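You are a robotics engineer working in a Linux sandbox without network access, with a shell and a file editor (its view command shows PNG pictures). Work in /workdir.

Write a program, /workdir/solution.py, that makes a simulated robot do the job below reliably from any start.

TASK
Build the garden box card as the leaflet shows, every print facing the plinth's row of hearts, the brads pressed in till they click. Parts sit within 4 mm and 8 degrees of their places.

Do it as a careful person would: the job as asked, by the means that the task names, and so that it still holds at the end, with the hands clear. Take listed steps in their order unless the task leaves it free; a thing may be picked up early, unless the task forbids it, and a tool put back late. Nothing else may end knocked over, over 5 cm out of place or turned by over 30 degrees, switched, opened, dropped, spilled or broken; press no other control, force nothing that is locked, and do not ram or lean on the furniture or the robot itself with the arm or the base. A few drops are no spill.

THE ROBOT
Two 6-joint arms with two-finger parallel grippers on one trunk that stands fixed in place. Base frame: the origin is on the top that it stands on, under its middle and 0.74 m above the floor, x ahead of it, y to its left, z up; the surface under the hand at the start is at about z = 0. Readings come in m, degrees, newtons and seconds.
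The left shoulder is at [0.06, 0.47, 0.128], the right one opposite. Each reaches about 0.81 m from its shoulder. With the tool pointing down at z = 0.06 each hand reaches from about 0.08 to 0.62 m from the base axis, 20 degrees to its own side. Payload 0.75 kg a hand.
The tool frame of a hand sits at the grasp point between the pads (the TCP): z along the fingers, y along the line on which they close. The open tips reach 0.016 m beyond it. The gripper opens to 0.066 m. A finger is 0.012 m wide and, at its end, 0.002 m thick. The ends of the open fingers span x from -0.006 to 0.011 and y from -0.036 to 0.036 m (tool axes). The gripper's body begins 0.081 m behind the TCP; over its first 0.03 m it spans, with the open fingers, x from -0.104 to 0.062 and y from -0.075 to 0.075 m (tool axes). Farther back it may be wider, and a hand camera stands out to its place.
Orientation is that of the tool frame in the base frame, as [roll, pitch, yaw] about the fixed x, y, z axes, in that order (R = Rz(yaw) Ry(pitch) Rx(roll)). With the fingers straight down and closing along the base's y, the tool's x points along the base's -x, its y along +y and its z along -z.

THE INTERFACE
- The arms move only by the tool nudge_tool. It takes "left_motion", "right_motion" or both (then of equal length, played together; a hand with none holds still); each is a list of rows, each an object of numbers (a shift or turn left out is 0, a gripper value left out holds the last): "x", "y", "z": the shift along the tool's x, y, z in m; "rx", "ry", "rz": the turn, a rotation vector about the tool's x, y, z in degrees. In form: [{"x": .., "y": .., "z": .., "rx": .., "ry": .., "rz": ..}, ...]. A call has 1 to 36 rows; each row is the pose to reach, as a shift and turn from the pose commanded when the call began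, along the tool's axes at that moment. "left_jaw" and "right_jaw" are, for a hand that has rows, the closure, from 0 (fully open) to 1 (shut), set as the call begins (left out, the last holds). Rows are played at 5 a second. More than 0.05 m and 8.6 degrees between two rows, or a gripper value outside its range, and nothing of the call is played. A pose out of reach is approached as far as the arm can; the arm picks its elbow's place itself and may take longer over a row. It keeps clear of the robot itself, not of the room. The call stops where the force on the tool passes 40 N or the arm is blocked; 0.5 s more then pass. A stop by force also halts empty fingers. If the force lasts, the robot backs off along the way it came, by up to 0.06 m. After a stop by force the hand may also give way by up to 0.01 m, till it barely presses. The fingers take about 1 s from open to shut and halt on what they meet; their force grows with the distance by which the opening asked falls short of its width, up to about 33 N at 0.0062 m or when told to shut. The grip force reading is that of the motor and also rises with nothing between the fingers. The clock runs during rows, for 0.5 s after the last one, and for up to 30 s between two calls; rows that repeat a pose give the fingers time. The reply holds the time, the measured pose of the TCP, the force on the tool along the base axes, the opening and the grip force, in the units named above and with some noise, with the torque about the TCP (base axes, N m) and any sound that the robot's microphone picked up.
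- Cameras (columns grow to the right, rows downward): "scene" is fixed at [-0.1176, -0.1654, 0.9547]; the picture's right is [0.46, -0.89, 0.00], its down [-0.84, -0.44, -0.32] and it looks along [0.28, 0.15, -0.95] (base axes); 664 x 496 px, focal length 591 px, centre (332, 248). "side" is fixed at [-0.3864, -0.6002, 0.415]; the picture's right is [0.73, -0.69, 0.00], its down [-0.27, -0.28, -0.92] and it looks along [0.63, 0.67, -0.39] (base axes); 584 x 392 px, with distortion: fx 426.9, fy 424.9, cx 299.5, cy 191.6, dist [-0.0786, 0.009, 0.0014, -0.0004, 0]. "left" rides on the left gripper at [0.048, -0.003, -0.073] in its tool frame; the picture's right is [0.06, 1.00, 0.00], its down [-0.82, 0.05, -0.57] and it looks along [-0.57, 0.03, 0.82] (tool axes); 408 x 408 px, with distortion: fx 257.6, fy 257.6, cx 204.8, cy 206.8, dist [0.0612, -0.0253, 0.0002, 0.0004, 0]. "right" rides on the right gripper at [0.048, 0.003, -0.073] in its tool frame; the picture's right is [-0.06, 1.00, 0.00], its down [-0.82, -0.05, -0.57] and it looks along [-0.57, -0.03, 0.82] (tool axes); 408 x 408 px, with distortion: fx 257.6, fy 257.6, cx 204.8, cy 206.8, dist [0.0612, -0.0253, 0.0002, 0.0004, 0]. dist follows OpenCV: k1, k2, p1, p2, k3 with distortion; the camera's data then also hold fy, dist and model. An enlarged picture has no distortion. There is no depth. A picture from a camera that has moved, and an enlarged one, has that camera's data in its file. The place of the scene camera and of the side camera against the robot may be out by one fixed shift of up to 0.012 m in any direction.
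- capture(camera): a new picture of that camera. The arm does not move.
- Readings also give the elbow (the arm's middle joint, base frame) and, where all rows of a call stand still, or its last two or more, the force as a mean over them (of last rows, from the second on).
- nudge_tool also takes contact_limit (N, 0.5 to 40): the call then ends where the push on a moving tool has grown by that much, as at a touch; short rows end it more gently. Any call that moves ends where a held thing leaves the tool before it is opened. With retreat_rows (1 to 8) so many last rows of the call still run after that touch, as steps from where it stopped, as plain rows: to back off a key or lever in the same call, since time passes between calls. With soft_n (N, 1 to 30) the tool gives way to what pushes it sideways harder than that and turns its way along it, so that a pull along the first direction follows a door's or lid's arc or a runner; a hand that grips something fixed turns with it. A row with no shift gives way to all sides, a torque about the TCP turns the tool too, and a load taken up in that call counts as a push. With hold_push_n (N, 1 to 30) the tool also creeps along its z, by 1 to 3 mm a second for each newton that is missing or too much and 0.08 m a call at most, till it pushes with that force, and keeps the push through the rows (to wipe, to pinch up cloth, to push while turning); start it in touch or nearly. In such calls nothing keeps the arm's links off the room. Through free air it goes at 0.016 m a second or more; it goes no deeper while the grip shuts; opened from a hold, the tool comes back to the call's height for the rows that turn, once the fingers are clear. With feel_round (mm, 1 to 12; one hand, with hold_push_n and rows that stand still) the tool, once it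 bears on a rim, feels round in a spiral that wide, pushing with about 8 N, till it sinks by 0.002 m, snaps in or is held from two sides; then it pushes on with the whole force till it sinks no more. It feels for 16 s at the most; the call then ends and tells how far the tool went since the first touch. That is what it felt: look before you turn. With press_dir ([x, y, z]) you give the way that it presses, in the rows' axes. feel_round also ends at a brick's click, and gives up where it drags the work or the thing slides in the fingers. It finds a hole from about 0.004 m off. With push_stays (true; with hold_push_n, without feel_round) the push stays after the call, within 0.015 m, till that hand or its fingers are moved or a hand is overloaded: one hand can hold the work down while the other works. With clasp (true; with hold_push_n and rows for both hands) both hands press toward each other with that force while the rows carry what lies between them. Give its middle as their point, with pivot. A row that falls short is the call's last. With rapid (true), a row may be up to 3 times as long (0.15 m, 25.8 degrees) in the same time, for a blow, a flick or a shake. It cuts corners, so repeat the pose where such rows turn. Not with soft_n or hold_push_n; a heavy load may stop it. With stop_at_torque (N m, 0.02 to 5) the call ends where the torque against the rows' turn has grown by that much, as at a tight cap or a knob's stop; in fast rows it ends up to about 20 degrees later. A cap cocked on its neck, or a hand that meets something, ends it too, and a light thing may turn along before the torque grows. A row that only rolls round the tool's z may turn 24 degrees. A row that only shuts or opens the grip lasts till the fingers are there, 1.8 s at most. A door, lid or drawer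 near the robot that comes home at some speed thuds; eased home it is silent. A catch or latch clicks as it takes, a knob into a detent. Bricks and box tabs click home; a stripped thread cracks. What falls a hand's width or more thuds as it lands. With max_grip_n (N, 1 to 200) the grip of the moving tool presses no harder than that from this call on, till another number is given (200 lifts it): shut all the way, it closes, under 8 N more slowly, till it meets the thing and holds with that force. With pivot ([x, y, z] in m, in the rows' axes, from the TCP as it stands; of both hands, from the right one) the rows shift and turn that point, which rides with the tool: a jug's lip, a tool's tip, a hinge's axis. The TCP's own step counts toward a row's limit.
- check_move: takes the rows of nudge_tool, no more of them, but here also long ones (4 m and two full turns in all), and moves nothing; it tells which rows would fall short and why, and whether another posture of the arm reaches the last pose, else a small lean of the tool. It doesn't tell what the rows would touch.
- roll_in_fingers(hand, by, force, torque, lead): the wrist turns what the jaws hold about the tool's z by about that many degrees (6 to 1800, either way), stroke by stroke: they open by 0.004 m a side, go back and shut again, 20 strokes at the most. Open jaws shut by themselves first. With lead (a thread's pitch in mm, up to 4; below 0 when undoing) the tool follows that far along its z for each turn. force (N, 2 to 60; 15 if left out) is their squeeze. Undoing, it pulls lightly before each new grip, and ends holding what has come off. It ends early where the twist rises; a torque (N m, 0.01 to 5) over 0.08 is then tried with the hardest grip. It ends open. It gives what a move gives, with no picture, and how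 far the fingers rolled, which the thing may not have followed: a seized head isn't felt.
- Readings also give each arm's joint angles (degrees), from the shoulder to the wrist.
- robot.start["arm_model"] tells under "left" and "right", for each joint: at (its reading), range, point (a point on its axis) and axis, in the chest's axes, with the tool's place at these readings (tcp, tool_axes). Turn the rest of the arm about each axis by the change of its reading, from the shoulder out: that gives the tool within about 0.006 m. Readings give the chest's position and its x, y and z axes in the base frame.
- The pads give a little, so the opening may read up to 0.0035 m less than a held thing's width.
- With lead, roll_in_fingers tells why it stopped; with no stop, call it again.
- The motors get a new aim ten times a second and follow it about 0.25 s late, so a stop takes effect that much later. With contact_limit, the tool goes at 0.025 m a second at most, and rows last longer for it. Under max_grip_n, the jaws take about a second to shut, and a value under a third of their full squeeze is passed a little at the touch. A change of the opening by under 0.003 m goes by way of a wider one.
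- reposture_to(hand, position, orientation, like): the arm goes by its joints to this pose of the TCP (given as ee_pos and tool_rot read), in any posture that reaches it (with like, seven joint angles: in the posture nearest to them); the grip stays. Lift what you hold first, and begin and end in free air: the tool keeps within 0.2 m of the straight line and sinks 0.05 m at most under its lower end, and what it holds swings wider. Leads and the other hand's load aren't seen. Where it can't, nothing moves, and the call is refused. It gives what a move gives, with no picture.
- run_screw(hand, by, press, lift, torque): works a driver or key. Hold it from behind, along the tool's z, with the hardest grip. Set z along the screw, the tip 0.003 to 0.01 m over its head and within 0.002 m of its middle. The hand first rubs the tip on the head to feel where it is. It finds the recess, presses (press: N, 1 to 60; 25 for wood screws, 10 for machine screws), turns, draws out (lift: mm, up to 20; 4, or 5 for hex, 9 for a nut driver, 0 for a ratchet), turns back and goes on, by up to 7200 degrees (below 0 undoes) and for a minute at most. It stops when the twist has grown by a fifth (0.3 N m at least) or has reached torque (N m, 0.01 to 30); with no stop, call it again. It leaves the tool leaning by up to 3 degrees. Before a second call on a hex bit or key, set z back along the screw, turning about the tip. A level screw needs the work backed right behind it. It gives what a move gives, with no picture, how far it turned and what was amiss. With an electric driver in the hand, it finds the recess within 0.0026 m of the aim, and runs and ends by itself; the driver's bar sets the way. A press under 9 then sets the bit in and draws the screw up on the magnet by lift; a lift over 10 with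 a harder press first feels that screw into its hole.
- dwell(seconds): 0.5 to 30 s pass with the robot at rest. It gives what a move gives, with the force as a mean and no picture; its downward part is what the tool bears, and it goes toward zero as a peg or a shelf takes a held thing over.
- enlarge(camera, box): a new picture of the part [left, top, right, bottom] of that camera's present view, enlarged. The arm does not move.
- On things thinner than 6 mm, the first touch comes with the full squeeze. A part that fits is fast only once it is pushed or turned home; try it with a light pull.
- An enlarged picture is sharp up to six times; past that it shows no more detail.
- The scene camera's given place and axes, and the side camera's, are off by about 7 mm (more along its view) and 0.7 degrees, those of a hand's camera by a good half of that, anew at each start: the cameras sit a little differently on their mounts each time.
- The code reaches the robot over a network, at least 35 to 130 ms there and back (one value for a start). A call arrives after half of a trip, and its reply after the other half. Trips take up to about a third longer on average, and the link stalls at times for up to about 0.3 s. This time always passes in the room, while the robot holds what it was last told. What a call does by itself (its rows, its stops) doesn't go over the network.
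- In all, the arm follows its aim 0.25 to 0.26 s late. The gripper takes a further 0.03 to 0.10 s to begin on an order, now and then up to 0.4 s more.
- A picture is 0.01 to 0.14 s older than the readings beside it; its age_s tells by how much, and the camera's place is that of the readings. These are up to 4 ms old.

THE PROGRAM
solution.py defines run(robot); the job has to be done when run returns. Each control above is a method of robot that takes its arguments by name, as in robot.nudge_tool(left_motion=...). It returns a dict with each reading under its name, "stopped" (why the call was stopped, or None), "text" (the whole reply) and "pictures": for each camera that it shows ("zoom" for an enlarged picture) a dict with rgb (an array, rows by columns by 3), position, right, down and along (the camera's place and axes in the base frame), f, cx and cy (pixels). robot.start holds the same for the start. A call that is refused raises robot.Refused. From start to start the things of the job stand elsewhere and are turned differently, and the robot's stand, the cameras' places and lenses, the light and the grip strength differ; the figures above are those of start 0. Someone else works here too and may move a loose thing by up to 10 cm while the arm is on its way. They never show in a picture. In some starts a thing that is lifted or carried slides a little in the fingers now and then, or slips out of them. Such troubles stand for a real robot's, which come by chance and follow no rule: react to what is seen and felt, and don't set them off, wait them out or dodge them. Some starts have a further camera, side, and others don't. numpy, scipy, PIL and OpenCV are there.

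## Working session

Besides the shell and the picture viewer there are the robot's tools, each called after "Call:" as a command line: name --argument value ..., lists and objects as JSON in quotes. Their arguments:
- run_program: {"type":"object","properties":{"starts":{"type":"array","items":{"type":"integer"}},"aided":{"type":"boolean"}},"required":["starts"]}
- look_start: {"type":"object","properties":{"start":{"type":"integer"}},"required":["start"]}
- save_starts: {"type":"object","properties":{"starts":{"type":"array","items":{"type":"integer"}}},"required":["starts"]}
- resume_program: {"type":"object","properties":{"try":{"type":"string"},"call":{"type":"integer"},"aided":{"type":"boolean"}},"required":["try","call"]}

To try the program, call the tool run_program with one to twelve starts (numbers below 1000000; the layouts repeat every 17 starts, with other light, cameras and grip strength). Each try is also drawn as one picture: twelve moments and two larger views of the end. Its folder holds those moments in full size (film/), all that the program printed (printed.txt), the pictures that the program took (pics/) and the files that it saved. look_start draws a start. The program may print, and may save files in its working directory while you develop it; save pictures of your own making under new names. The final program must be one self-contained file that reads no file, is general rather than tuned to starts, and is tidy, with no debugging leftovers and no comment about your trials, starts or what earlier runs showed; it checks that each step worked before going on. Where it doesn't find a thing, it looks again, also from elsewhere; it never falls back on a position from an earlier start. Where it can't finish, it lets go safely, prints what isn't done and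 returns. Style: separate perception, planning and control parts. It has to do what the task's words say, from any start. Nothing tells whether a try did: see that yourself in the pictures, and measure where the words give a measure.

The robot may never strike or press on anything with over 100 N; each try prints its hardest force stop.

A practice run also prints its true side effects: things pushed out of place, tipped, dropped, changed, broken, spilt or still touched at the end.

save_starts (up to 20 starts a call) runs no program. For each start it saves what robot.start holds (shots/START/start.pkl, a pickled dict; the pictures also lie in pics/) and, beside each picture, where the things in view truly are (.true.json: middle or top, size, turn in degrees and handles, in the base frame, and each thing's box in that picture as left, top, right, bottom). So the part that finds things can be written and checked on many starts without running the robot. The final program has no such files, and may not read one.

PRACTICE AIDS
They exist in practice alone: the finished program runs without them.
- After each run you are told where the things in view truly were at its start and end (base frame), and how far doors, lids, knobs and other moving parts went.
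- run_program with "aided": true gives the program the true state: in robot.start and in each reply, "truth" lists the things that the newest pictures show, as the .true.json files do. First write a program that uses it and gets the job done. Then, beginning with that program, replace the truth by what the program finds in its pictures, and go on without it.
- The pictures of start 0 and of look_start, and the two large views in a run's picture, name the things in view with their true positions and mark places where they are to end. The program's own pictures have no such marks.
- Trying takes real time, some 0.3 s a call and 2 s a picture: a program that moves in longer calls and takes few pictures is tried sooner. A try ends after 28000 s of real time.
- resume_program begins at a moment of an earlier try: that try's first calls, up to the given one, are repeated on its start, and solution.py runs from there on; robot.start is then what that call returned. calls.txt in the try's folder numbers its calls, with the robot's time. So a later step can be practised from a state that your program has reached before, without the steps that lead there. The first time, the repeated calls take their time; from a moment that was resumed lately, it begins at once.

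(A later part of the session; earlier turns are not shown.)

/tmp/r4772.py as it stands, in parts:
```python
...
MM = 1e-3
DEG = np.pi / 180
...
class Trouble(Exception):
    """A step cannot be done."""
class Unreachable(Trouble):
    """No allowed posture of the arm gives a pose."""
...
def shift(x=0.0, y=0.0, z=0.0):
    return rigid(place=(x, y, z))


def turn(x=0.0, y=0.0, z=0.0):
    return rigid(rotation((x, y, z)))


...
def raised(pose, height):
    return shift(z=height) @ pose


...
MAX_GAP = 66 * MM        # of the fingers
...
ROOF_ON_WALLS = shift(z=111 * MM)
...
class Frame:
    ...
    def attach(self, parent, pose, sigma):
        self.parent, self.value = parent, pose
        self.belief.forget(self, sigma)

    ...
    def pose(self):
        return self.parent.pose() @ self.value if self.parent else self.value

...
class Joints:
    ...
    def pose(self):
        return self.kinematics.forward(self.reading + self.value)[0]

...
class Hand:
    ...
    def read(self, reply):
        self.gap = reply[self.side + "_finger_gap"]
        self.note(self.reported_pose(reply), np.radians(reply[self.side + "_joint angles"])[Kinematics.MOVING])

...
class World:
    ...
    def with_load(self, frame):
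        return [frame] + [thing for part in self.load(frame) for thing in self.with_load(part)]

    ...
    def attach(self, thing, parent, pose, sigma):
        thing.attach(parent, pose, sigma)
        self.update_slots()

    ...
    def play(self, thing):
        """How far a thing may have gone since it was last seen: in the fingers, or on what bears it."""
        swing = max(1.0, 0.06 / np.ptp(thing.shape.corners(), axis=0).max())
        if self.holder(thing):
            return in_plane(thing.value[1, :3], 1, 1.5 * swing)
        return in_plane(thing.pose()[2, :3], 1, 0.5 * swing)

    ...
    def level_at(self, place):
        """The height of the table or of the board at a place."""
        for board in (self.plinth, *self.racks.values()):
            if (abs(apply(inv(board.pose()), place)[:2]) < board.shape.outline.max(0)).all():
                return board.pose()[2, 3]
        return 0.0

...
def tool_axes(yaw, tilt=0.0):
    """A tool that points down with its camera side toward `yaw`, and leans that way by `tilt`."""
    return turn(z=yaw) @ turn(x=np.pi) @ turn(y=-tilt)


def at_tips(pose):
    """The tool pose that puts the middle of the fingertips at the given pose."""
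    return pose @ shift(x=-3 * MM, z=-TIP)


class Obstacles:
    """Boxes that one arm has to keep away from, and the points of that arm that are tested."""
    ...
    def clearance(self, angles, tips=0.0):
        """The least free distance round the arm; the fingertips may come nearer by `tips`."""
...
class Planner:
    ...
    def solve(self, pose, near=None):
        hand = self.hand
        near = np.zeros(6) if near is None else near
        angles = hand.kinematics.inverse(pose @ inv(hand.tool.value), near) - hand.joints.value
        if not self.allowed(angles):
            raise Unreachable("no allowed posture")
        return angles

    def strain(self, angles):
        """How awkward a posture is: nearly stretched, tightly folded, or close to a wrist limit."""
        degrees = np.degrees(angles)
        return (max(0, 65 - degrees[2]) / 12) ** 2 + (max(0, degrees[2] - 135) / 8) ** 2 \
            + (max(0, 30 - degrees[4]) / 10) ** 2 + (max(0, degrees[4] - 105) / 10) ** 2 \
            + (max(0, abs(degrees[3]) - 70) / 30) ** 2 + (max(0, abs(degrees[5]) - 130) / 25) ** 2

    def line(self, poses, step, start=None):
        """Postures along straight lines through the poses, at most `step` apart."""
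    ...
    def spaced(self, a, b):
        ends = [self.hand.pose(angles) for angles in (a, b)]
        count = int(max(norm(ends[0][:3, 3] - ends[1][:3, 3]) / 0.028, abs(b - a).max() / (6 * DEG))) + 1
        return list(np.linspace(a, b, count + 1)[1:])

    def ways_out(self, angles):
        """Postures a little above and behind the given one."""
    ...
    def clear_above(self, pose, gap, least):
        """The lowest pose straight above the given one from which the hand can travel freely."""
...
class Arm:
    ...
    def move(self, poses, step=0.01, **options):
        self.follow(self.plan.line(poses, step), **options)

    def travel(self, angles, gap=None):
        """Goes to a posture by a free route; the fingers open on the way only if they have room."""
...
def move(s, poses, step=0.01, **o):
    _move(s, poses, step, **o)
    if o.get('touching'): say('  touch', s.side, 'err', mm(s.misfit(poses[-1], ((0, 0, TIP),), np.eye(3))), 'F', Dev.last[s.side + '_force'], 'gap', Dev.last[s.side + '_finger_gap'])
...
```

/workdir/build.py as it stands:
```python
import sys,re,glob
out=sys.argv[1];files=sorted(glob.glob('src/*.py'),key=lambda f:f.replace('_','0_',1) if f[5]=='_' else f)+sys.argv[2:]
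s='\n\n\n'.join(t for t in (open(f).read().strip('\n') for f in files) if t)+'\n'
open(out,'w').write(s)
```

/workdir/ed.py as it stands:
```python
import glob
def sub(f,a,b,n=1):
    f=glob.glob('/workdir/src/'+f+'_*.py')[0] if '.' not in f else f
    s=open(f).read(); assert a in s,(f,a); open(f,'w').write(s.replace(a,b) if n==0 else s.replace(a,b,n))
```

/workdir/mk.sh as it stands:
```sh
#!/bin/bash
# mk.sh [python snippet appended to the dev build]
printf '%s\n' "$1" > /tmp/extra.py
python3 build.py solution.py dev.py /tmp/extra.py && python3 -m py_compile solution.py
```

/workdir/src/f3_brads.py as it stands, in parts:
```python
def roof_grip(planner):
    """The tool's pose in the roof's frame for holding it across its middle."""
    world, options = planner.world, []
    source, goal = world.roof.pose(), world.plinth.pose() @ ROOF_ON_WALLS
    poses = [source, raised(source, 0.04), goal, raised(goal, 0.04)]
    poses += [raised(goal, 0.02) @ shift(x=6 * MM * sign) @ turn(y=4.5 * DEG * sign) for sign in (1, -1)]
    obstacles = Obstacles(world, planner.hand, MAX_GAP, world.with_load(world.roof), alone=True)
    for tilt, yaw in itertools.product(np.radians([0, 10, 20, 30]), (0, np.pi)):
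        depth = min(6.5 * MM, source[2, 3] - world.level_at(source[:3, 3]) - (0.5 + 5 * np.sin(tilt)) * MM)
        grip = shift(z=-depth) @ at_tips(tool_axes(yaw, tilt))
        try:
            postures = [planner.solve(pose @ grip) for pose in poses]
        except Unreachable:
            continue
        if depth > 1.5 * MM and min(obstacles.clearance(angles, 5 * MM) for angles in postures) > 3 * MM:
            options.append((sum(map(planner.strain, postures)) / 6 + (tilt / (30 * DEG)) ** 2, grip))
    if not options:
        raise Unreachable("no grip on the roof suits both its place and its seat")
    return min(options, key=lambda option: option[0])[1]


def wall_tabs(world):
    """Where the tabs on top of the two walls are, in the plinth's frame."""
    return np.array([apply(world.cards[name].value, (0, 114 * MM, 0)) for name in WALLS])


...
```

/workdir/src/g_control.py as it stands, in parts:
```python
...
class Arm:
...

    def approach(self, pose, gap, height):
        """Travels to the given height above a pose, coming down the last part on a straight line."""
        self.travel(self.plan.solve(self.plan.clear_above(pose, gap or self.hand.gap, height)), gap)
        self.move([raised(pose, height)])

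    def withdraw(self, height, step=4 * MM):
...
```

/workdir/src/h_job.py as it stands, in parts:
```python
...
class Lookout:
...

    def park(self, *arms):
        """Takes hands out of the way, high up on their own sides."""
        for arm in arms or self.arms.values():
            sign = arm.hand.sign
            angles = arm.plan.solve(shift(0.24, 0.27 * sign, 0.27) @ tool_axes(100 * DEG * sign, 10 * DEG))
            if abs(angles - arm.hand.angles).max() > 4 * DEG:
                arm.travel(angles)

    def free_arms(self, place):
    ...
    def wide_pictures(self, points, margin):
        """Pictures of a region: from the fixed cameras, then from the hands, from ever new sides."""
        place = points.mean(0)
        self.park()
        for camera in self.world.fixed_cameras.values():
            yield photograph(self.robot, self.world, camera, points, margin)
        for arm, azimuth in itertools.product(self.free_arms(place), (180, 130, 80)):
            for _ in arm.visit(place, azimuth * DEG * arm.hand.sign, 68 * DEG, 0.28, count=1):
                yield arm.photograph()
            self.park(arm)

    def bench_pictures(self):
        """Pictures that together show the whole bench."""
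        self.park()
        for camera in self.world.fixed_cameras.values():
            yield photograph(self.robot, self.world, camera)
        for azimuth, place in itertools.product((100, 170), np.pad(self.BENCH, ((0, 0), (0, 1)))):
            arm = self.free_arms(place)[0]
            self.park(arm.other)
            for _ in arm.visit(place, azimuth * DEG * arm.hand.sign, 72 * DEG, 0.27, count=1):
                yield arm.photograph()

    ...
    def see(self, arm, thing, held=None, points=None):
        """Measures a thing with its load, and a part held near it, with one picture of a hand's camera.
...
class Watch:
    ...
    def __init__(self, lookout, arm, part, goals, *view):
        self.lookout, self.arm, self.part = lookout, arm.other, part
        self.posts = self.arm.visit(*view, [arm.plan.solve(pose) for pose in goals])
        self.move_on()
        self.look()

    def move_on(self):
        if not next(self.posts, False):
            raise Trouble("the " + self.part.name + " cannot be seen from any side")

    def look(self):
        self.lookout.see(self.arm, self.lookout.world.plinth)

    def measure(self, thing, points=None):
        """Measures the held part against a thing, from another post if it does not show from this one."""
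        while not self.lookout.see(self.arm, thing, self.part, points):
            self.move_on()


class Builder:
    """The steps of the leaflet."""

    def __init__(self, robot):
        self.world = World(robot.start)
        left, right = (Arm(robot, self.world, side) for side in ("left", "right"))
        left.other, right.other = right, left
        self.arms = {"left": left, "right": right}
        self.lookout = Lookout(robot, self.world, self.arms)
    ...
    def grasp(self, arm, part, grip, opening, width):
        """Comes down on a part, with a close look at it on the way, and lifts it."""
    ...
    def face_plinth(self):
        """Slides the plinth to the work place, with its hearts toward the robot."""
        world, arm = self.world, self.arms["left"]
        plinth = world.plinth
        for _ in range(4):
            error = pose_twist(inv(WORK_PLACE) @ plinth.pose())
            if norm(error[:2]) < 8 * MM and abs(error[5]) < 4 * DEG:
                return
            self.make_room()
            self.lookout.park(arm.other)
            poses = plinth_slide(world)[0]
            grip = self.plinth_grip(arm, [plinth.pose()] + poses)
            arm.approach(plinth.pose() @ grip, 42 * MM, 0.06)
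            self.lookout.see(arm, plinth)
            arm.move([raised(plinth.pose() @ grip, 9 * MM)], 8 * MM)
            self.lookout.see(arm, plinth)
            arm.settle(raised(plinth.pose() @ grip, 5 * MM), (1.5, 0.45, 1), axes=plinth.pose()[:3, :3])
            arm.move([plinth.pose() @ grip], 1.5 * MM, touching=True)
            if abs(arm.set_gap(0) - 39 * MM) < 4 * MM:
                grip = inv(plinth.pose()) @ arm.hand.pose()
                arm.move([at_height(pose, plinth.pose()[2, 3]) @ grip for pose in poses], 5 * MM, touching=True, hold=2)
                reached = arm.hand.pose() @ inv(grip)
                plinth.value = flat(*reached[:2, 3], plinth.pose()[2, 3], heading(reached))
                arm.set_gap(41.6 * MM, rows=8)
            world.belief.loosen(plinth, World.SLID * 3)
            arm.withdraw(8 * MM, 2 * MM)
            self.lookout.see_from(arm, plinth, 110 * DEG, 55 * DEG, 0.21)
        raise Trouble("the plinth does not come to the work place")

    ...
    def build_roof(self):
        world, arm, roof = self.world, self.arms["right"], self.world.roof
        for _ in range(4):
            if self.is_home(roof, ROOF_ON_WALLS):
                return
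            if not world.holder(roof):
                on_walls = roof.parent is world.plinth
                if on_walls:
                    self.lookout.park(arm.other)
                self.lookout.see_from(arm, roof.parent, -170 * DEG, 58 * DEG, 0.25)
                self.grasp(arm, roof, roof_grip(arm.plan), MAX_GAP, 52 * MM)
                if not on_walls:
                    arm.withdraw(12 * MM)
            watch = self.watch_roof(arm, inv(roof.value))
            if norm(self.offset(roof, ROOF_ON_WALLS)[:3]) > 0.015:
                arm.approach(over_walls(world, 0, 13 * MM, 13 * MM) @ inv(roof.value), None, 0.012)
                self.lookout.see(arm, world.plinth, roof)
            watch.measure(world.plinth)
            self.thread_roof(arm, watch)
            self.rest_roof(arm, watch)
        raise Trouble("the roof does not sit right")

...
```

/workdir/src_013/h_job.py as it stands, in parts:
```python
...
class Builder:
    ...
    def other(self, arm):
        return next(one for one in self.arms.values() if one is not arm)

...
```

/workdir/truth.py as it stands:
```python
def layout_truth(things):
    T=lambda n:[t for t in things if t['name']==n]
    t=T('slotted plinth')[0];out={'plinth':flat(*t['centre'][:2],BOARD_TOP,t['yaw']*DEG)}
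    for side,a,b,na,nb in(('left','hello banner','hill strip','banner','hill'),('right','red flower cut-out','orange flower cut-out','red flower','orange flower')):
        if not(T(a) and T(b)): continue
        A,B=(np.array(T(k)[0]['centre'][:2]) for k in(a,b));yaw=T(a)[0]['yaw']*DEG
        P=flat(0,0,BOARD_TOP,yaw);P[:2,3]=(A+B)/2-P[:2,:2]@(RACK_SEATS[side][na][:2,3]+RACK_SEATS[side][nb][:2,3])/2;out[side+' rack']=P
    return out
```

```bash
cd /workdir && cat > /tmp/e4.py <<'E'
from ed import sub
s=open('src/f3_brads.py').read()
b=s.index('def wall_tabs')
s='''def roof_grip(planner):
    """Which way round the roof is taken (0 or pi), and the tool's pose on it for holding it across its middle."""
    world, options = planner.world, []
    roof, goal = world.roof, world.plinth.pose() @ ROOF_ON_WALLS
    goals = [goal, raised(goal, 0.04)] + [raised(goal, 0.02) @ shift(x=6 * MM * k) @ turn(y=4.5 * DEG * k) for k in (1, -1)]
    obstacles = Obstacles(world, planner.hand, MAX_GAP, world.with_load(roof), alone=True)
    room = roof.pose()[2, 3] - world.level_at(roof.pose()[:3, 3])
    for swing, yaw, tilt in itertools.product((0, np.pi)[:1 if roof.parent is world.plinth else 2], (0, np.pi),
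                                              np.radians(range(-20, 31, 5))):
        source, depth = roof.pose() @ turn(z=swing), min(6.5 * MM, room - (0.5 + 5 * abs(np.sin(tilt))) * MM)
        grip = shift(z=-depth) @ at_tips(tool_axes(yaw, tilt))
        try:
            postures = [planner.solve(pose @ grip) for pose in [source, raised(source, 0.04)] + goals]
        except Unreachable:
            continue
        if depth > 1.5 * MM and min(obstacles.clearance(angles, 5 * MM) for angles in postures) > 3 * MM:
            options.append((np.mean([planner.strain(q) for q in postures]) + (tilt / (30 * DEG)) ** 2, swing, grip))
    if not options:
        raise Unreachable("no grip on the roof suits both its place and its seat")
    return min(options, key=lambda option: option[0])[1:]


'''+s[b:]
open('src/f3_brads.py','w').write(s)
sub('h','''                self.grasp(arm, roof, roof_grip(arm.plan), MAX_GAP, 52 * MM)
''','''                swing, grip = roof_grip(arm.plan)
                world.attach(roof, roof.parent, roof.value @ turn(z=swing), world.play(roof))
                self.grasp(arm, roof, grip, MAX_GAP, 52 * MM)
''')
# parking belongs to the arm
sub('h','''    def park(self, *arms):
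        """Takes hands out of the way, high up on their own sides."""
        for arm in arms or self.arms.values():
            sign = arm.hand.sign
            angles = arm.plan.solve(shift(0.24, 0.27 * sign, 0.27) @ tool_axes(100 * DEG * sign, 10 * DEG))
            if abs(angles - arm.hand.angles).max() > 4 * DEG:
                arm.travel(angles)
''','''    def park(self):
        for arm in self.arms.values():
            arm.park()
''')
sub('h','self.park(arm.other)','arm.other.park()',0)
sub('h','self.lookout.park(arm.other)','arm.other.park()',0)
sub('h','self.park(arm)','arm.park()',0)
sub('g','''    def approach(self, pose, gap, height):
        """Travels to the given height above a pose, coming down the last part on a straight line."""
        self.travel(self.plan.solve(self.plan.clear_above(pose, gap or self.hand.gap, height)), gap)
        self.move([raised(pose, height)])
''','''    def park(self):
        """Takes the hand out of the way, high up on its own side."""
        sign = self.hand.sign
        angles = self.plan.solve(shift(0.24, 0.27 * sign, 0.27) @ tool_axes(100 * DEG * sign, 10 * DEG))
        if abs(angles - self.hand.angles).max() > 4 * DEG:
            self.travel(angles)

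    def approach(self, pose, gap, height):
        """Travels to the given height above a pose, coming down the last part on a straight line."""
        angles = self.plan.solve(self.plan.clear_above(pose, gap or self.hand.gap, height))
        try:
            self.travel(angles, gap)
        except Unreachable:
            self.other.park()
            self.travel(angles, gap)
        self.move([raised(pose, height)])
''')
sub('h','''        if not next(self.posts, False):
            raise Trouble("the " + self.part.name + " cannot be seen from any side")

    def look(self):
        self.lookout.see(self.arm, self.lookout.world.plinth)

    def measure(self, thing, points=None):
        """Measures the held part against a thing, from another post if it does not show from this one."""
''','''        if not next(self.posts, False):
            raise Trouble("the " + self.part.name + " cannot be seen from any side")
        self.post = self.arm.hand.angles

    def resume(self):
        """Returns to the post after making way for the other arm."""
        try:
            if abs(self.post - self.arm.hand.angles).max() > 4 * DEG:
                self.arm.travel(self.post)
        except Unreachable:
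            self.move_on()

    def look(self):
        self.resume()
        self.lookout.see(self.arm, self.lookout.world.plinth)

    def measure(self, thing, points=None):
        """Measures the held part against a thing, from another post if it does not show from this one."""
        self.resume()
''')
sub('h','''        self.lookout, self.arm, self.part = lookout, arm.other, part
''','''        self.lookout, self.arm, self.part, self.post = lookout, arm.other, part, None
''')
E
PYTHONPATH=. python3 /tmp/e4.py; grep -n "park(" src/h_job.py | head -20; (timeout 560 python3 mock.py 2 15 > /tmp/m1.txt 2>&1 &) ; timeout 560 python3 mock.py 7 16 > /tmp/m2.txt 2>&1; sleep 25; cat /tmp/m1.txt /tmp/m2.txt
```

```text
26:    def park(self):
28:            arm.park()
37:        self.park()
43:            arm.park()
47:        self.park()
52:            arm.other.park()
92:            arm.other.park()
132:        arm.park()
273:            arm.other.park()
415:                    arm.other.park()
438:        arm.other.park()
    brad right 0 [ 317. -214.    8.] seat
    brad right -20 [-51. -94.   8.] seat
    brad left 0 [ 66. -71.   8.] seat
  route left no free route 
     start clear 0.003 box 44/49 [55. 27. 86.] at [ 0.142 -0.087  0.182] pt 536/1099 d 0.003 links 0.180 0.222 
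     goal clear 0.015 box 38/49 [168.  52.   3.] at [0.185 0.104 0.144] pt 655/1099 d 0.015 links 0.277 0.342 [array([ 0.068, -0.072,  0.049]), array([ 0.163, -0.067,  0.242])]
  route left no free route 
     start clear 0.012 box 29/49 [116. 130.   2.] at [ 0.117 -0.006  0.133] pt 431/1099 d 0.012 links 0.322 0.359 
     goal clear 0.015 box 38/49 [168.  52.   3.] at [0.185 0.104 0.144] pt 655/1099 d 0.015 links 0.386 0.425 [array([ 0.068, -0.072,  0.049]), array([ 0.24, -0.27,  0.27])]
2 brad 3 FAILED no free route ['<lambda>:2220', 'insist:1901', 'build_brad:2207', 'seat_brad:2170', 'approach:1647', 'travel:1628', 'rt:53', 'route:1226']
layout 2 502 146 741 97
    brad right 0 [273. -71.   8.] seat
    brad right -20 [ 196. -389.    8.] seat
    brad right 20 [ 322. -318.    8.] seat
layout 15 518 151 771 87
    brad right 0 [ 219. -121.    8.] seat
    brad right 10 [ 314. -326.    8.] seat
    brad right -35 [ 214. -396.    8.] seat
layout 7 519 151 762 83
    brad right 0 [186. -93.   8.] seat
    brad right 10 [ 320. -285.    8.] seat
    brad left 20 [ 192. -122.    8.] seat
layout 16 518 151 766 88
```

```bash
cd /workdir && python3 - <<'E'
from ed import sub
sub('f','''        for option in (raised(pose, 0.04), raised(pose, 0.09), pose @ shift(z=-0.05), pose @ shift(z=-0.1),
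                       shift(y=-0.06 * self.hand.sign, z=0.04) @ pose, shift(y=0.06 * self.hand.sign, z=0.04) @ pose):
''','''        steps = [(0, 0, z) for z in (0.04, 0.09, 0.14, 0.19)] + [(0, y, 0.04) for y in (-0.06, 0.06)] + [(0.04, 0, 0.16)]
        for option in [shift(*step) @ pose for step in steps] + [pose @ shift(z=z) for z in (-0.05, -0.1)]:
''')
sub('f','for round_ in range(6):','for round_ in range(8):')
E
timeout 560 python3 mock.py 2; ./mk.sh ""
```

```text
    brad right 0 [ 317. -214.    8.] seat
    brad right -20 [-51. -94.   8.] seat
    brad left 0 [ 66. -71.   8.] seat
  route left no free route 
     start clear 0.003 box 44/49 [55. 27. 86.] at [ 0.142 -0.087  0.182] pt 536/1099 d 0.003 links 0.180 0.222 
     goal clear 0.015 box 38/49 [168.  52.   3.] at [0.185 0.104 0.144] pt 655/1099 d 0.015 links 0.277 0.342 [array([ 0.068, -0.072,  0.049]), array([ 0.163, -0.067,  0.242])]
  route left no free route 
     start clear 0.012 box 29/49 [116. 130.   2.] at [ 0.117 -0.006  0.133] pt 431/1099 d 0.012 links 0.322 0.359 
     goal clear 0.015 box 38/49 [168.  52.   3.] at [0.185 0.104 0.144] pt 655/1099 d 0.015 links 0.386 0.425 [array([ 0.068, -0.072,  0.049]), array([ 0.24, -0.27,  0.27])]
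2 brad 3 FAILED no free route ['<lambda>:2220', 'insist:1901', 'build_brad:2207', 'seat_brad:2170', 'approach:1647', 'travel:1628', 'rt:53', 'route:1226']
layout 2 502 146 739 86
```

```bash
cd /workdir && python3 - <<'E'
from ed import sub
sub('f','''        self.random = np.random.default_rng(0)

    def allowed''','''        self.random = np.random.default_rng(0)
        self.way_in = []         # postures along the last route, which may also lead back out

    def allowed''')
sub('f','''                return [angles for a, b in zip(path, path[1:]) for angles in self.spaced(a, b)]
            if round_ == 0:
                fresh = self.ways_out(start) + self.ways_out(goal)
''','''                self.way_in = [angles for a, b in zip(path, path[1:]) for angles in self.spaced(a, b)]
                return self.way_in
            if round_ == 0:
                fresh = self.ways_out(start) + self.ways_out(goal)
            elif round_ == 1:
                fresh = self.way_in[::-1][:24:2]
''')
E
timeout 560 python3 mock.py 2; ./mk.sh ""
```

```text
    brad right 0 [ 317. -214.    8.] seat
    brad right -20 [-51. -94.   8.] seat
    brad left 0 [ 66. -71.   8.] seat
  route left no free route 
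     start clear 0.003 box 44/49 [55. 27. 86.] at [ 0.142 -0.087  0.182] pt 536/1099 d 0.003 links 0.180 0.222 
     goal clear 0.015 box 38/49 [168.  52.   3.] at [0.185 0.104 0.144] pt 655/1099 d 0.015 links 0.277 0.342 [array([ 0.068, -0.072,  0.049]), array([ 0.163, -0.067,  0.242])]
layout 2 519 151 773 77
```

Call:
run_program --starts '[0,3,4,10]' --aided true

```text
start 0: the program ran to its end; ended at 1185 s after 692 calls; force stops 0; side effects: none; picture: runs/017_start0/film.png
truly, at the start (base frame, m): slotted plinth middle [0.22, 0.023, 0.009], turned -174.0 degrees; sky panel middle [0.158, 0.27, 0.065], turned -92.0 degrees; tree cut-out middle [0.246, -0.258, 0.057], turned -87.0 degrees; cloud cut-out middle [0.249, -0.328, 0.058], turned -87.0 degrees; sun cut-out middle [0.242, -0.188, 0.062], turned -87.0 degrees; hill strip middle [0.117, 0.271, 0.038], turned -92.0 degrees; pink flower cut-out middle [0.193, -0.287, 0.041], turned -87.0 degrees; orange flower cut-out middle [0.196, -0.339, 0.044], turned -87.0 degrees; butterfly cut-out middle [0.191, -0.235, 0.047], turned -87.0 degrees; red flower cut-out middle [0.188, -0.183, 0.039], turned -87.0 degrees; meadow strip middle [0.075, 0.273, 0.028], turned -92.0 degrees; hello banner middle [0.033, 0.274, 0.022], turned -92.0 degrees; dotted side wall middle [0.201, 0.268, 0.071], turned -92.0 degrees; dotted side wall middle [0.243, 0.266, 0.071], turned -92.0 degrees; roof strip middle [0.106, -0.265, 0.03], turned -87.0 degrees; pink brad middle [0.049, 0.119, 0.009], turned -52.0 degrees
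truly, at the end (base frame, m): slotted plinth middle [0.188, 0.06, 0.009], turned -90.0 degrees; sky panel middle [0.245, 0.061, 0.063], turned -90.0 degrees; tree cut-out middle [0.22, 0.104, 0.055], turned -90.0 degrees; cloud cut-out middle [0.221, 0.061, 0.056], turned -90.0 degrees; sun cut-out middle [0.221, 0.017, 0.06], turned -90.0 degrees; hill strip middle [0.199, 0.06, 0.036], turned -90.0 degrees; pink flower cut-out middle [0.177, 0.111, 0.039], turned -90.0 degrees; orange flower cut-out middle [0.177, 0.077, 0.042], turned -90.0 degrees; butterfly cut-out middle [0.177, 0.044, 0.045], turned -90.0 degrees; red flower cut-out middle [0.177, 0.009, 0.037], turned -90.0 degrees; meadow strip middle [0.155, 0.06, 0.026], turned -90.0 degrees; hello banner middle [0.133, 0.06, 0.02], turned -90.0 degrees; dotted side wall middle [0.187, 0.134, 0.069], turned -180.0 degrees; dotted side wall middle [0.188, -0.014, 0.069], turned -180.0 degrees; roof strip middle [0.187, 0.061, 0.128], turned 90.0 degrees; pink brad middle [0.186, 0.106, 0.131], turned -82.0 degrees
end 692 1185 1744

start 3: the program ran to its end; ended at 233 s after 99 calls; force stops 0; side effects: wd plinth is still touched; picture: runs/017_start3/film.png
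truly, at the start (base frame, m): slotted plinth middle [0.173, 0.005, 0.009], turned -13.0 degrees; sky panel middle [0.17, 0.265, 0.065], turned -90.0 degrees; tree cut-out middle [0.25, -0.266, 0.057], turned -88.0 degrees; cloud cut-out middle [0.252, -0.335, 0.058], turned -88.0 degrees; sun cut-out middle [0.247, -0.196, 0.062], turned -88.0 degrees; hill strip middle [0.129, 0.265, 0.038], turned -90.0 degrees; pink flower cut-out middle [0.197, -0.294, 0.041], turned -88.0 degrees; orange flower cut-out middle [0.199, -0.346, 0.044], turned -88.0 degrees; butterfly cut-out middle [0.195, -0.242, 0.047], turned -88.0 degrees; red flower cut-out middle [0.193, -0.19, 0.039], turned -88.0 degrees; meadow strip middle [0.087, 0.265, 0.028], turned -90.0 degrees; hello banner middle [0.045, 0.265, 0.022], turned -90.0 degrees; dotted side wall middle [0.213, 0.265, 0.071], turned -90.0 degrees; dotted side wall middle [0.255, 0.265, 0.071], turned -90.0 degrees; roof strip middle [0.11, -0.271, 0.03], turned -88.0 degrees; pink brad middle [0.09, -0.119, 0.009], turned 135.0 degrees
truly, at the end (base frame, m): slotted plinth middle [0.161, 0.227, 0.063], turned -87.0 degrees; sky panel middle [0.229, 0.281, 0.079], turned -86.0 degrees; tree cut-out middle [0.25, -0.266, 0.057], turned -88.0 degrees; cloud cut-out middle [0.252, -0.335, 0.058], turned -88.0 degrees; sun cut-out middle [0.247, -0.196, 0.062], turned -88.0 degrees; hill strip middle [0.146, 0.268, 0.038], turned -86.0 degrees; pink flower cut-out middle [0.197, -0.294, 0.041], turned -88.0 degrees; orange flower cut-out middle [0.199, -0.346, 0.044], turned -88.0 degrees; butterfly cut-out middle [0.195, -0.242, 0.047], turned -88.0 degrees; red flower cut-out middle [0.193, -0.19, 0.039], turned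 -88.0 degrees; meadow strip middle [0.102, 0.266, 0.028], turned -86.0 degrees; hello banner middle [0.06, 0.263, 0.022], turned -86.0 degrees; dotted side wall middle [0.231, 0.274, 0.071], turned -86.0 degrees; dotted side wall middle [0.27, 0.276, 0.071], turned -86.0 degrees; roof strip middle [0.11, -0.271, 0.03], turned -88.0 degrees; pink brad middle [0.09, -0.119, 0.009], turned 135.0 degrees
FAILED turning the plinth Lost('the plinth is not where it was')
end 99 233 414

start 4: the program ran to its end; ended at 1030 s after 600 calls; force stops 0; side effects: none; picture: runs/017_start4/film.png
truly, at the start (base frame, m): slotted plinth middle [0.215, 0.03, 0.009], turned 74.0 degrees; sky panel middle [0.167, 0.272, 0.065], turned -87.0 degrees; tree cut-out middle [0.254, -0.257, 0.057], turned -90.0 degrees; cloud cut-out middle [0.254, -0.327, 0.058], turned -90.0 degrees; sun cut-out middle [0.253, -0.187, 0.062], turned -90.0 degrees; hill strip middle [0.126, 0.27, 0.038], turned -87.0 degrees; pink flower cut-out middle [0.2, -0.283, 0.041], turned -90.0 degrees; orange flower cut-out middle [0.2, -0.335, 0.044], turned -90.0 degrees; butterfly cut-out middle [0.199, -0.231, 0.047], turned -90.0 degrees; red flower cut-out middle [0.199, -0.179, 0.039], turned -90.0 degrees; meadow strip middle [0.084, 0.268, 0.028], turned -87.0 degrees; hello banner middle [0.042, 0.266, 0.022], turned -87.0 degrees; dotted side wall middle [0.21, 0.274, 0.071], turned -87.0 degrees; dotted side wall middle [0.252, 0.276, 0.071], turned -87.0 degrees; roof strip middle [0.114, -0.258, 0.03], turned -90.0 degrees; pink brad middle [-0.003, 0.138, 0.009], turned -119.0 degrees
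truly, at the end (base frame, m): slotted plinth middle [0.184, 0.061, 0.009], turned -90.0 degrees; sky panel middle [0.241, 0.061, 0.063], turned -90.0 degrees; tree cut-out middle [0.217, 0.106, 0.055], turned -90.0 degrees; cloud cut-out middle [0.217, 0.061, 0.056], turned -89.0 degrees; sun cut-out middle [0.217, 0.018, 0.06], turned -90.0 degrees; hill strip middle [0.195, 0.061, 0.036], turned -90.0 degrees; pink flower cut-out middle [0.173, 0.112, 0.039], turned -90.0 degrees; orange flower cut-out middle [0.173, 0.078, 0.042], turned -89.0 degrees; butterfly cut-out middle [0.173, 0.044, 0.045], turned -90.0 degrees; red flower cut-out middle [0.173, 0.01, 0.037], turned -90.0 degrees; meadow strip middle [0.151, 0.061, 0.026], turned -90.0 degrees; hello banner middle [0.129, 0.062, 0.02], turned -90.0 degrees; dotted side wall middle [0.184, 0.135, 0.069], turned -180.0 degrees; dotted side wall middle [0.184, -0.013, 0.069], turned -180.0 degrees; roof strip middle [0.185, 0.061, 0.128], turned 90.0 degrees; pink brad middle [0.185, 0.106, 0.131], turned -148.0 degrees
end 600 1030 1517

start 10: the program ran to its end; ended at 1222 s after 676 calls; force stops 0; side effects: none; picture: runs/017_start10/film.png
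truly, at the start (base frame, m): slotted plinth middle [0.218, -0.014, 0.009], turned 103.0 degrees; sky panel middle [0.155, 0.271, 0.065], turned -89.0 degrees; tree cut-out middle [0.254, -0.255, 0.057], turned -90.0 degrees; cloud cut-out middle [0.254, -0.325, 0.058], turned -90.0 degrees; sun cut-out middle [0.254, -0.185, 0.062], turned -90.0 degrees; hill strip middle [0.115, 0.271, 0.038], turned -89.0 degrees; pink flower cut-out middle [0.2, -0.281, 0.041], turned -90.0 degrees; orange flower cut-out middle [0.2, -0.333, 0.044], turned -90.0 degrees; butterfly cut-out middle [0.2, -0.229, 0.047], turned -90.0 degrees; red flower cut-out middle [0.2, -0.177, 0.039], turned -90.0 degrees; meadow strip middle [0.073, 0.27, 0.028], turned -89.0 degrees; hello banner middle [0.031, 0.269, 0.022], turned -89.0 degrees; dotted side wall middle [0.199, 0.272, 0.071], turned -89.0 degrees; dotted side wall middle [0.241, 0.273, 0.071], turned -89.0 degrees; roof strip middle [0.114, -0.255, 0.03], turned -90.0 degrees; pink brad middle [0.122, -0.111, 0.009], turned 26.0 degrees
truly, at the end (base frame, m): slotted plinth middle [0.188, 0.057, 0.009], turned -91.0 degrees; sky panel middle [0.245, 0.056, 0.063], turned -91.0 degrees; tree cut-out middle [0.221, 0.101, 0.055], turned -91.0 degrees; cloud cut-out middle [0.221, 0.057, 0.056], turned -90.0 degrees; sun cut-out middle [0.22, 0.013, 0.06], turned -91.0 degrees; hill strip middle [0.198, 0.057, 0.036], turned -91.0 degrees; pink flower cut-out middle [0.177, 0.108, 0.039], turned -90.0 degrees; orange flower cut-out middle [0.177, 0.074, 0.042], turned -91.0 degrees; butterfly cut-out middle [0.176, 0.041, 0.045], turned -91.0 degrees; red flower cut-out middle [0.176, 0.006, 0.037], turned -91.0 degrees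; meadow strip middle [0.154, 0.058, 0.026], turned -91.0 degrees; hello banner middle [0.133, 0.058, 0.02], turned -91.0 degrees; dotted side wall middle [0.189, 0.131, 0.069], turned 179.0 degrees; dotted side wall middle [0.187, -0.016, 0.069], turned 179.0 degrees; roof strip middle [0.188, 0.058, 0.128], turned 89.0 degrees; pink brad middle [0.189, 0.103, 0.131], turned 60.0 degrees
end 676 1222 1784
```

View /workdir/runs/017_start4/film.png

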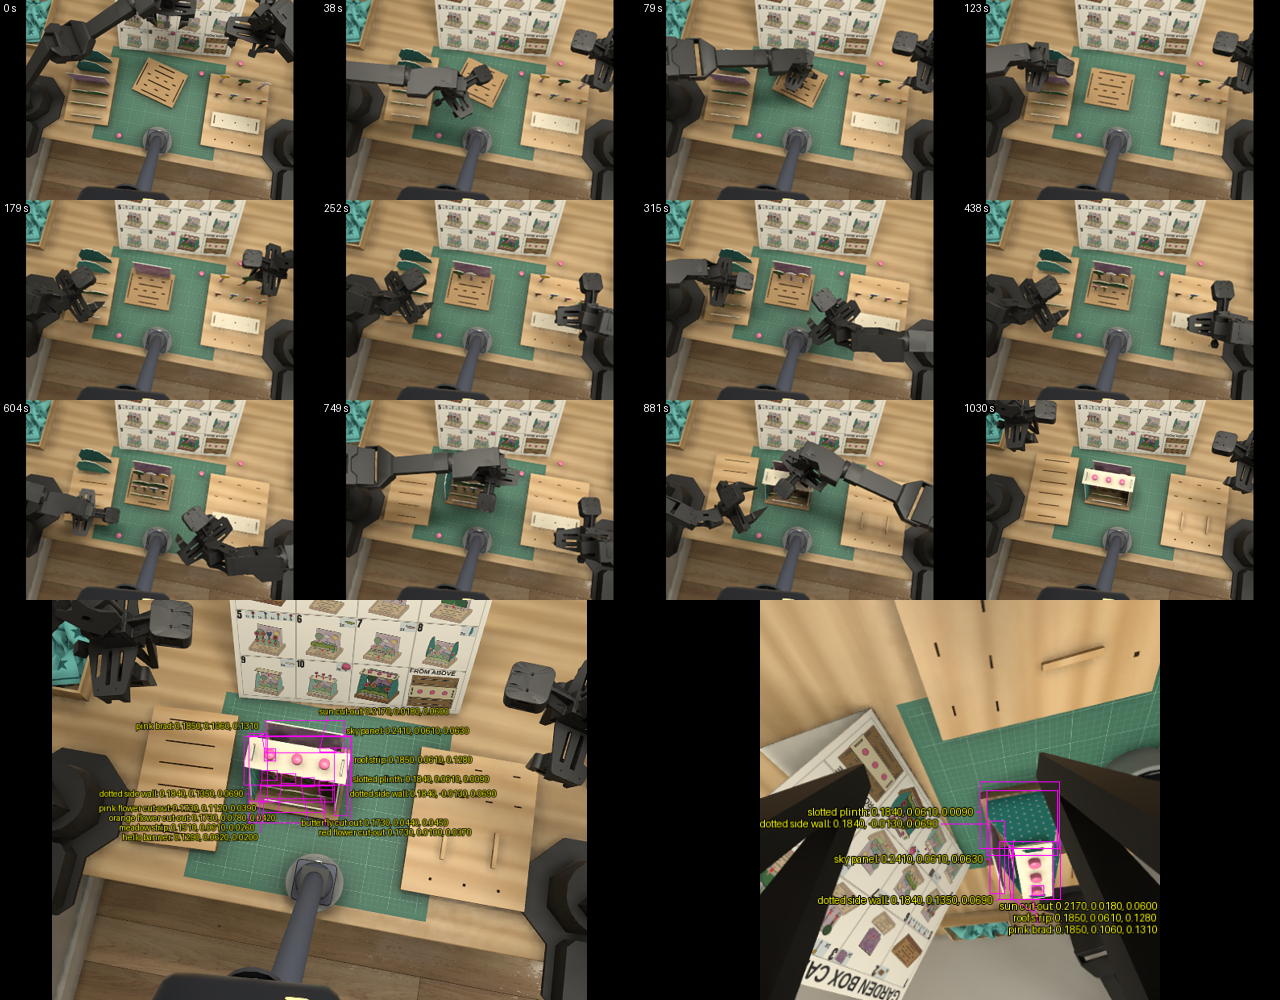

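```bash
cd /workdir; awk '/== turning/,0' runs/017_start3/log.txt | cut -c1-200 | head -48
```

```text
  31 == turning the plinth sim 66 real 104
  34   see 18 left -> plinth OK pli590:0.73 rel [0.3 -0.2 0.4 -0.1 -0.1 -0.0] own [0.0 -0.1 -0.0 -0.0 -0.0 0.0] 0.8s
  36   see 19 left -> plinth OK pli440:0.79 rel [-0.5 -0.1 0.0 -0.0 -0.0 -0.1] own [-0.1 -0.2 0.0 -0.0 0.0 -0.0] 0.4s
  37   settle left 1 [0.3 0.6 3.3] -> [-1.1 0.3 -0.0]
  38   touch left err [-0.5 0.3 -0.5] F [-0.6, -2.7, 3.3] gap 0.0414
  40   gap left [0.0] [40.7] 33.2
  41   touch left err [-2.9 -1.7 -1.3] F [0.5, -7.2, 0.3] gap 0.0407
  42   gap left [41.6] [41.4] 0.0
  43   touch left err [0.6 -0.8 -2.9] F [0.4, -0.4, -4.2] gap 0.0414
  46   see 20 left -> plinth FAIL pli755:0.13 rel [-0.0 0.0 -0.0 0.0 0.0 -0.0] own [0.0 -0.0 0.0 0.0 0.0 0.0] 0.6s
  46   see 21 left -> plinth FAIL pli759:0.13 rel [-0.0 0.0 -0.0 0.0 0.0 -0.0] own [0.0 -0.0 0.0 0.0 0.0 0.0] 0.2s
  46   see 22 left -> plinth FAIL pli748:0.14 rel [-0.0 0.0 -0.0 0.0 0.0 -0.0] own [0.0 -0.0 0.0 0.0 0.0 0.0] 0.2s
  48   see 23 left -> plinth FAIL pli744:0.10 rel [0.0 0.0 0.0 0.0 -0.0 -0.0] own [0.0 -0.0 0.0 0.0 0.0 0.0] 0.5s
  48   see 24 left -> plinth FAIL pli756:0.12 rel [0.0 0.0 0.0 0.0 -0.0 -0.0] own [0.0 -0.0 0.0 0.0 0.0 0.0] 0.2s
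  48   see 25 left -> plinth FAIL pli757:0.15 rel [0.0 0.0 0.0 0.0 -0.0 -0.0] own [0.0 -0.0 0.0 0.0 0.0 0.0] 0.3s
  48 LOST plinth
  50   see 26 scene -> plinth FAIL pli903:0.28 rel [-0.0 0.0 0.0 0.0 0.0 0.0] own [-0.0 0.0 0.0 -0.0 0.0 -0.0] 0.2s
  50   see 27 scene -> plinth FAIL pli903:0.27 rel [0.0 -0.0 0.0 0.0 -0.0 -0.0] own [-0.0 0.0 0.0 -0.0 -0.0 -0.0] 0.2s
  50   see 28 scene -> plinth FAIL pli903:0.27 rel [-0.0 -0.0 0.0 -0.0 0.0 -0.0] own [0.0 0.0 0.0 0.0 0.0 -0.0] 0.2s
  50   see 29 scene -> plinth FAIL pli903:0.27 rel [0.0 0.0 0.0 0.0 -0.0 0.0] own [0.0 0.0 0.0 0.0 -0.0 -0.0] 0.2s
  51   see 30 side -> plinth FAIL pli699:0.43 rel [-0.0 0.0 0.0 -0.0 0.0 -0.0] own [0.0 -0.0 0.0 0.0 -0.0 0.0] 0.2s
  51   see 31 side -> plinth FAIL pli708:0.40 rel [0.0 -0.0 0.0 0.0 0.0 -0.0] own [-0.0 -0.0 0.0 -0.0 -0.0 0.0] 0.2s
  51   see 32 side -> plinth FAIL pli738:0.42 rel [-0.0 0.0 0.0 0.0 0.0 -0.0] own [0.0 0.0 0.0 0.0 -0.0 0.0] 0.2s
  51   see 33 side -> plinth FAIL pli741:0.43 rel [-0.0 -0.0 -0.0 0.0 -0.0 0.0] own [-0.0 0.0 0.0 -0.0 0.0 0.0] 0.2s
  53   see 34 left -> plinth FAIL  rel [0.0 0.0 -0.0 0.0 -0.0 -0.0] own [-0.0 0.0 0.0 0.0 0.0 0.0] 0.0s
  53   see 35 left -> plinth FAIL  rel [0.0 -0.0 -0.0 -0.0 -0.0 0.0] own [0.0 -0.0 -0.0 0.0 -0.0 -0.0] 0.1s
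  53   see 36 left -> plinth FAIL  rel [-0.0 0.0 0.0 0.0 0.0 0.0] own [0.0 0.0 0.0 0.0 -0.0 -0.0] 0.1s
  53   see 37 left -> plinth FAIL  rel [0.0 0.0 0.0 0.0 0.0 0.0] own [0.0 -0.0 0.0 -0.0 -0.0 0.0] 0.0s
  56   see 38 left -> plinth FAIL  rel [0.0 0.0 0.0 -0.0 0.0 -0.0] own [-0.0 0.0 0.0 -0.0 0.0 0.0] 0.1s
  56   see 39 left -> plinth FAIL pli141:0.46 rel [-0.0 0.0 0.0 0.0 -0.0 -0.0] own [0.0 0.0 0.0 0.0 0.0 -0.0] 0.1s
  56   see 40 left -> plinth FAIL pli107:0.28 rel [-0.0 0.0 0.0 -0.0 0.0 0.0] own [-0.0 0.0 0.0 -0.0 -0.0 -0.0] 0.1s
  56   see 41 left -> plinth FAIL  rel [0.0 0.0 0.0 0.0 -0.0 -0.0] own [-0.0 0.0 0.0 -0.0 0.0 0.0] 0.1s
  59   see 42 left -> plinth FAIL pli495:0.29 rel [-0.0 0.0 0.0 -0.0 -0.0 -0.0] own [0.0 -0.0 0.0 -0.0 -0.0 -0.0] 0.2s
  59   see 43 left -> plinth FAIL pli161:0.37 rel [-0.0 0.0 -0.0 -0.0 -0.0 0.0] own [0.0 0.0 0.0 -0.0 -0.0 -0.0] 0.1s
  59   see 44 left -> plinth FAIL pli160:0.38 rel [0.0 0.0 -0.0 -0.0 0.0 -0.0] own [0.0 -0.0 0.0 0.0 -0.0 -0.0] 0.1s
  59   see 45 left -> plinth FAIL pli150:0.42 rel [0.0 0.0 -0.0 0.0 0.0 -0.0] own [0.0 0.0 0.0 -0.0 -0.0 -0.0] 0.1s
  62   see 46 right -> plinth FAIL pli166:0.42 rel [-0.0 0.0 -0.0 -0.0 -0.0 -0.0] own [0.0 0.0 0.0 0.0 0.0 0.0] 0.1s
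  62   see 47 right -> plinth FAIL pli54:0.59 rel [0.0 0.0 -0.0 0.0 0.0 -0.0] own [0.0 0.0 -0.0 -0.0 0.0 -0.0] 0.1s
  62   see 48 right -> plinth FAIL  rel [0.0 0.0 0.0 -0.0 0.0 -0.0] own [0.0 0.0 0.0 -0.0 0.0 0.0] 0.1s
  62   see 49 right -> plinth FAIL pli159:0.38 rel [-0.0 -0.0 0.0 -0.0 -0.0 0.0] own [-0.0 0.0 0.0 0.0 0.0 0.0] 0.1s
  65   see 50 right -> plinth FAIL pli470:0.29 rel [-0.0 0.0 0.0 -0.0 -0.0 0.0] own [0.0 0.0 0.0 0.0 0.0 -0.0] 0.2s
  65   see 51 right -> plinth FAIL pli519:0.27 rel [0.0 0.0 0.0 -0.0 -0.0 0.0] own [0.0 0.0 0.0 -0.0 -0.0 -0.0] 0.2s
  65   see 52 right -> plinth FAIL pli486:0.28 rel [0.0 0.0 -0.0 0.0 -0.0 -0.0] own [0.0 0.0 0.0 0.0 0.0 -0.0] 0.2s
  65   see 53 right -> plinth FAIL pli114:0.50 rel [-0.0 0.0 -0.0 -0.0 -0.0 -0.0] own [-0.0 0.0 0.0 0.0 -0.0 0.0] 0.1s
  68   see 54 right -> plinth OK pli118:0.68 rel [-63.6 -51.5 -0.0 0.0 -0.0 1.5] own [-63.6 -51.5 -0.0 0.0 0.0 1.5] 0.1s
  68   see 55 right -> plinth OK pli117:0.74 rel [-60.4 -18.3 0.1 -0.0 0.0 2.9] own [-60.3 -18.4 -0.0 -0.0 0.0 2.9] 0.1s
  68   see 56 right -> plinth FAIL pli92:0.54 rel [0.0 0.0 0.0 0.0 0.0 0.0] own [-0.0 0.0 0.0 -0.0 0.0 0.0] 0.1s
  68   see 57 right -> plinth OK pli143:0.63 rel [-53.0 -0.9 0.0 0.0 0.0 -1.2] own [-53.0 -1.0 -0.0 0.0 0.0 -1.2] 0.1s
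```

```bash
cd /workdir && for f in runs/01[0-7]*/log.txt runs/00[5-9]*/log.txt; do echo -n "$f: "; awk '/== turning/,/== sky/' $f | grep -E "gap left|touch left" | grep -B1 -A3 "gap left \[0.0\] \[[34]" | sed -e 's/ *[0-9]* *touch left err/ T/; s/ *[0-9]* *gap left/ G/' | tr '\n' ' '; echo; done | grep " G"; ls runs/017_start3/pics | head -30 | tr '\n' ' '
```

```text
runs/013_start0/log.txt:  T [-0.0 -0.6 -1.3] F [0.1, -0.7, 1.1] gap 0.0418  G [0.0] [40.6] 32.8  T [4.9 -2.2 0.1] F [3.5, -6.6, 2.0] gap 0.0406  G [41.6] [42.2] 0.0  T [-1.2 1.7 -5.2] F [-0.3, -0.1, -1.6] gap 0.0398 
runs/017_start0/log.txt:  T [-0.7 -0.2 0.2] F [1.3, -1.7, 1.2] gap 0.0418  G [0.0] [40.6] 33.5  T [2.8 -1.1 -0.2] F [3.5, -6.5, 1.6] gap 0.0406  G [41.6] [41.1] 6.7  T [-0.3 0.0 -3.0] F [-0.1, 0.1, -1.5] gap 0.0442 
runs/017_start10/log.txt:  T [-0.3 0.4 -0.3] F [-0.2, -1.4, 0.9] gap 0.0422  G [0.0] [41.1] 24.2  T [2.6 -2.2 0.1] F [2.3, -5.8, 1.4] gap 0.0411  G [41.6] [41.1] 21.4  T [0.4 -0.8 -0.7] F [0.6, -2.3, -0.8] gap 0.0414 
runs/017_start3/log.txt:  T [-0.5 0.3 -0.5] F [-0.6, -2.7, 3.3] gap 0.0414  G [0.0] [40.7] 33.2  T [-2.9 -1.7 -1.3] F [0.5, -7.2, 0.3] gap 0.0407  G [41.6] [41.4] 0.0  T [0.6 -0.8 -2.9] F [0.4, -0.4, -4.2] gap 0.0414 
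runs/017_start4/log.txt:  T [-0.0 0.4 0.3] F [0.5, 0.5, 2.4] gap 0.0418  G [0.0] [40.8] 28.2  T [2.9 -0.6 -0.2] F [2.1, -4.8, -0.7] gap 0.0408  G [41.6] [41.0] 5.5  T [0.7 -0.8 0.3] F [1.3, -1.8, -2.1] gap 0.0443 
000_left.json 000_left.png 000_right.json 000_right.png 000_scene.json 000_scene.png 000_side.json 000_side.png 006_zoom.json 006_zoom.png 007_zoom.json 007_zoom.png 009_zoom.json 009_zoom.png 010_zoom.json 010_zoom.png 011_zoom.json 011_zoom.png 014_zoom.json 014_zoom.png 015_zoom.json 015_zoom.png 017_zoom.json 017_zoom.png 018_zoom.json 018_zoom.png 022_zoom.json 022_zoom.png 025_zoom.json 025_zoom.png awk: fatal: cannot open file `runs/00[5-9]*/log.txt' for reading: No such file or directory
```

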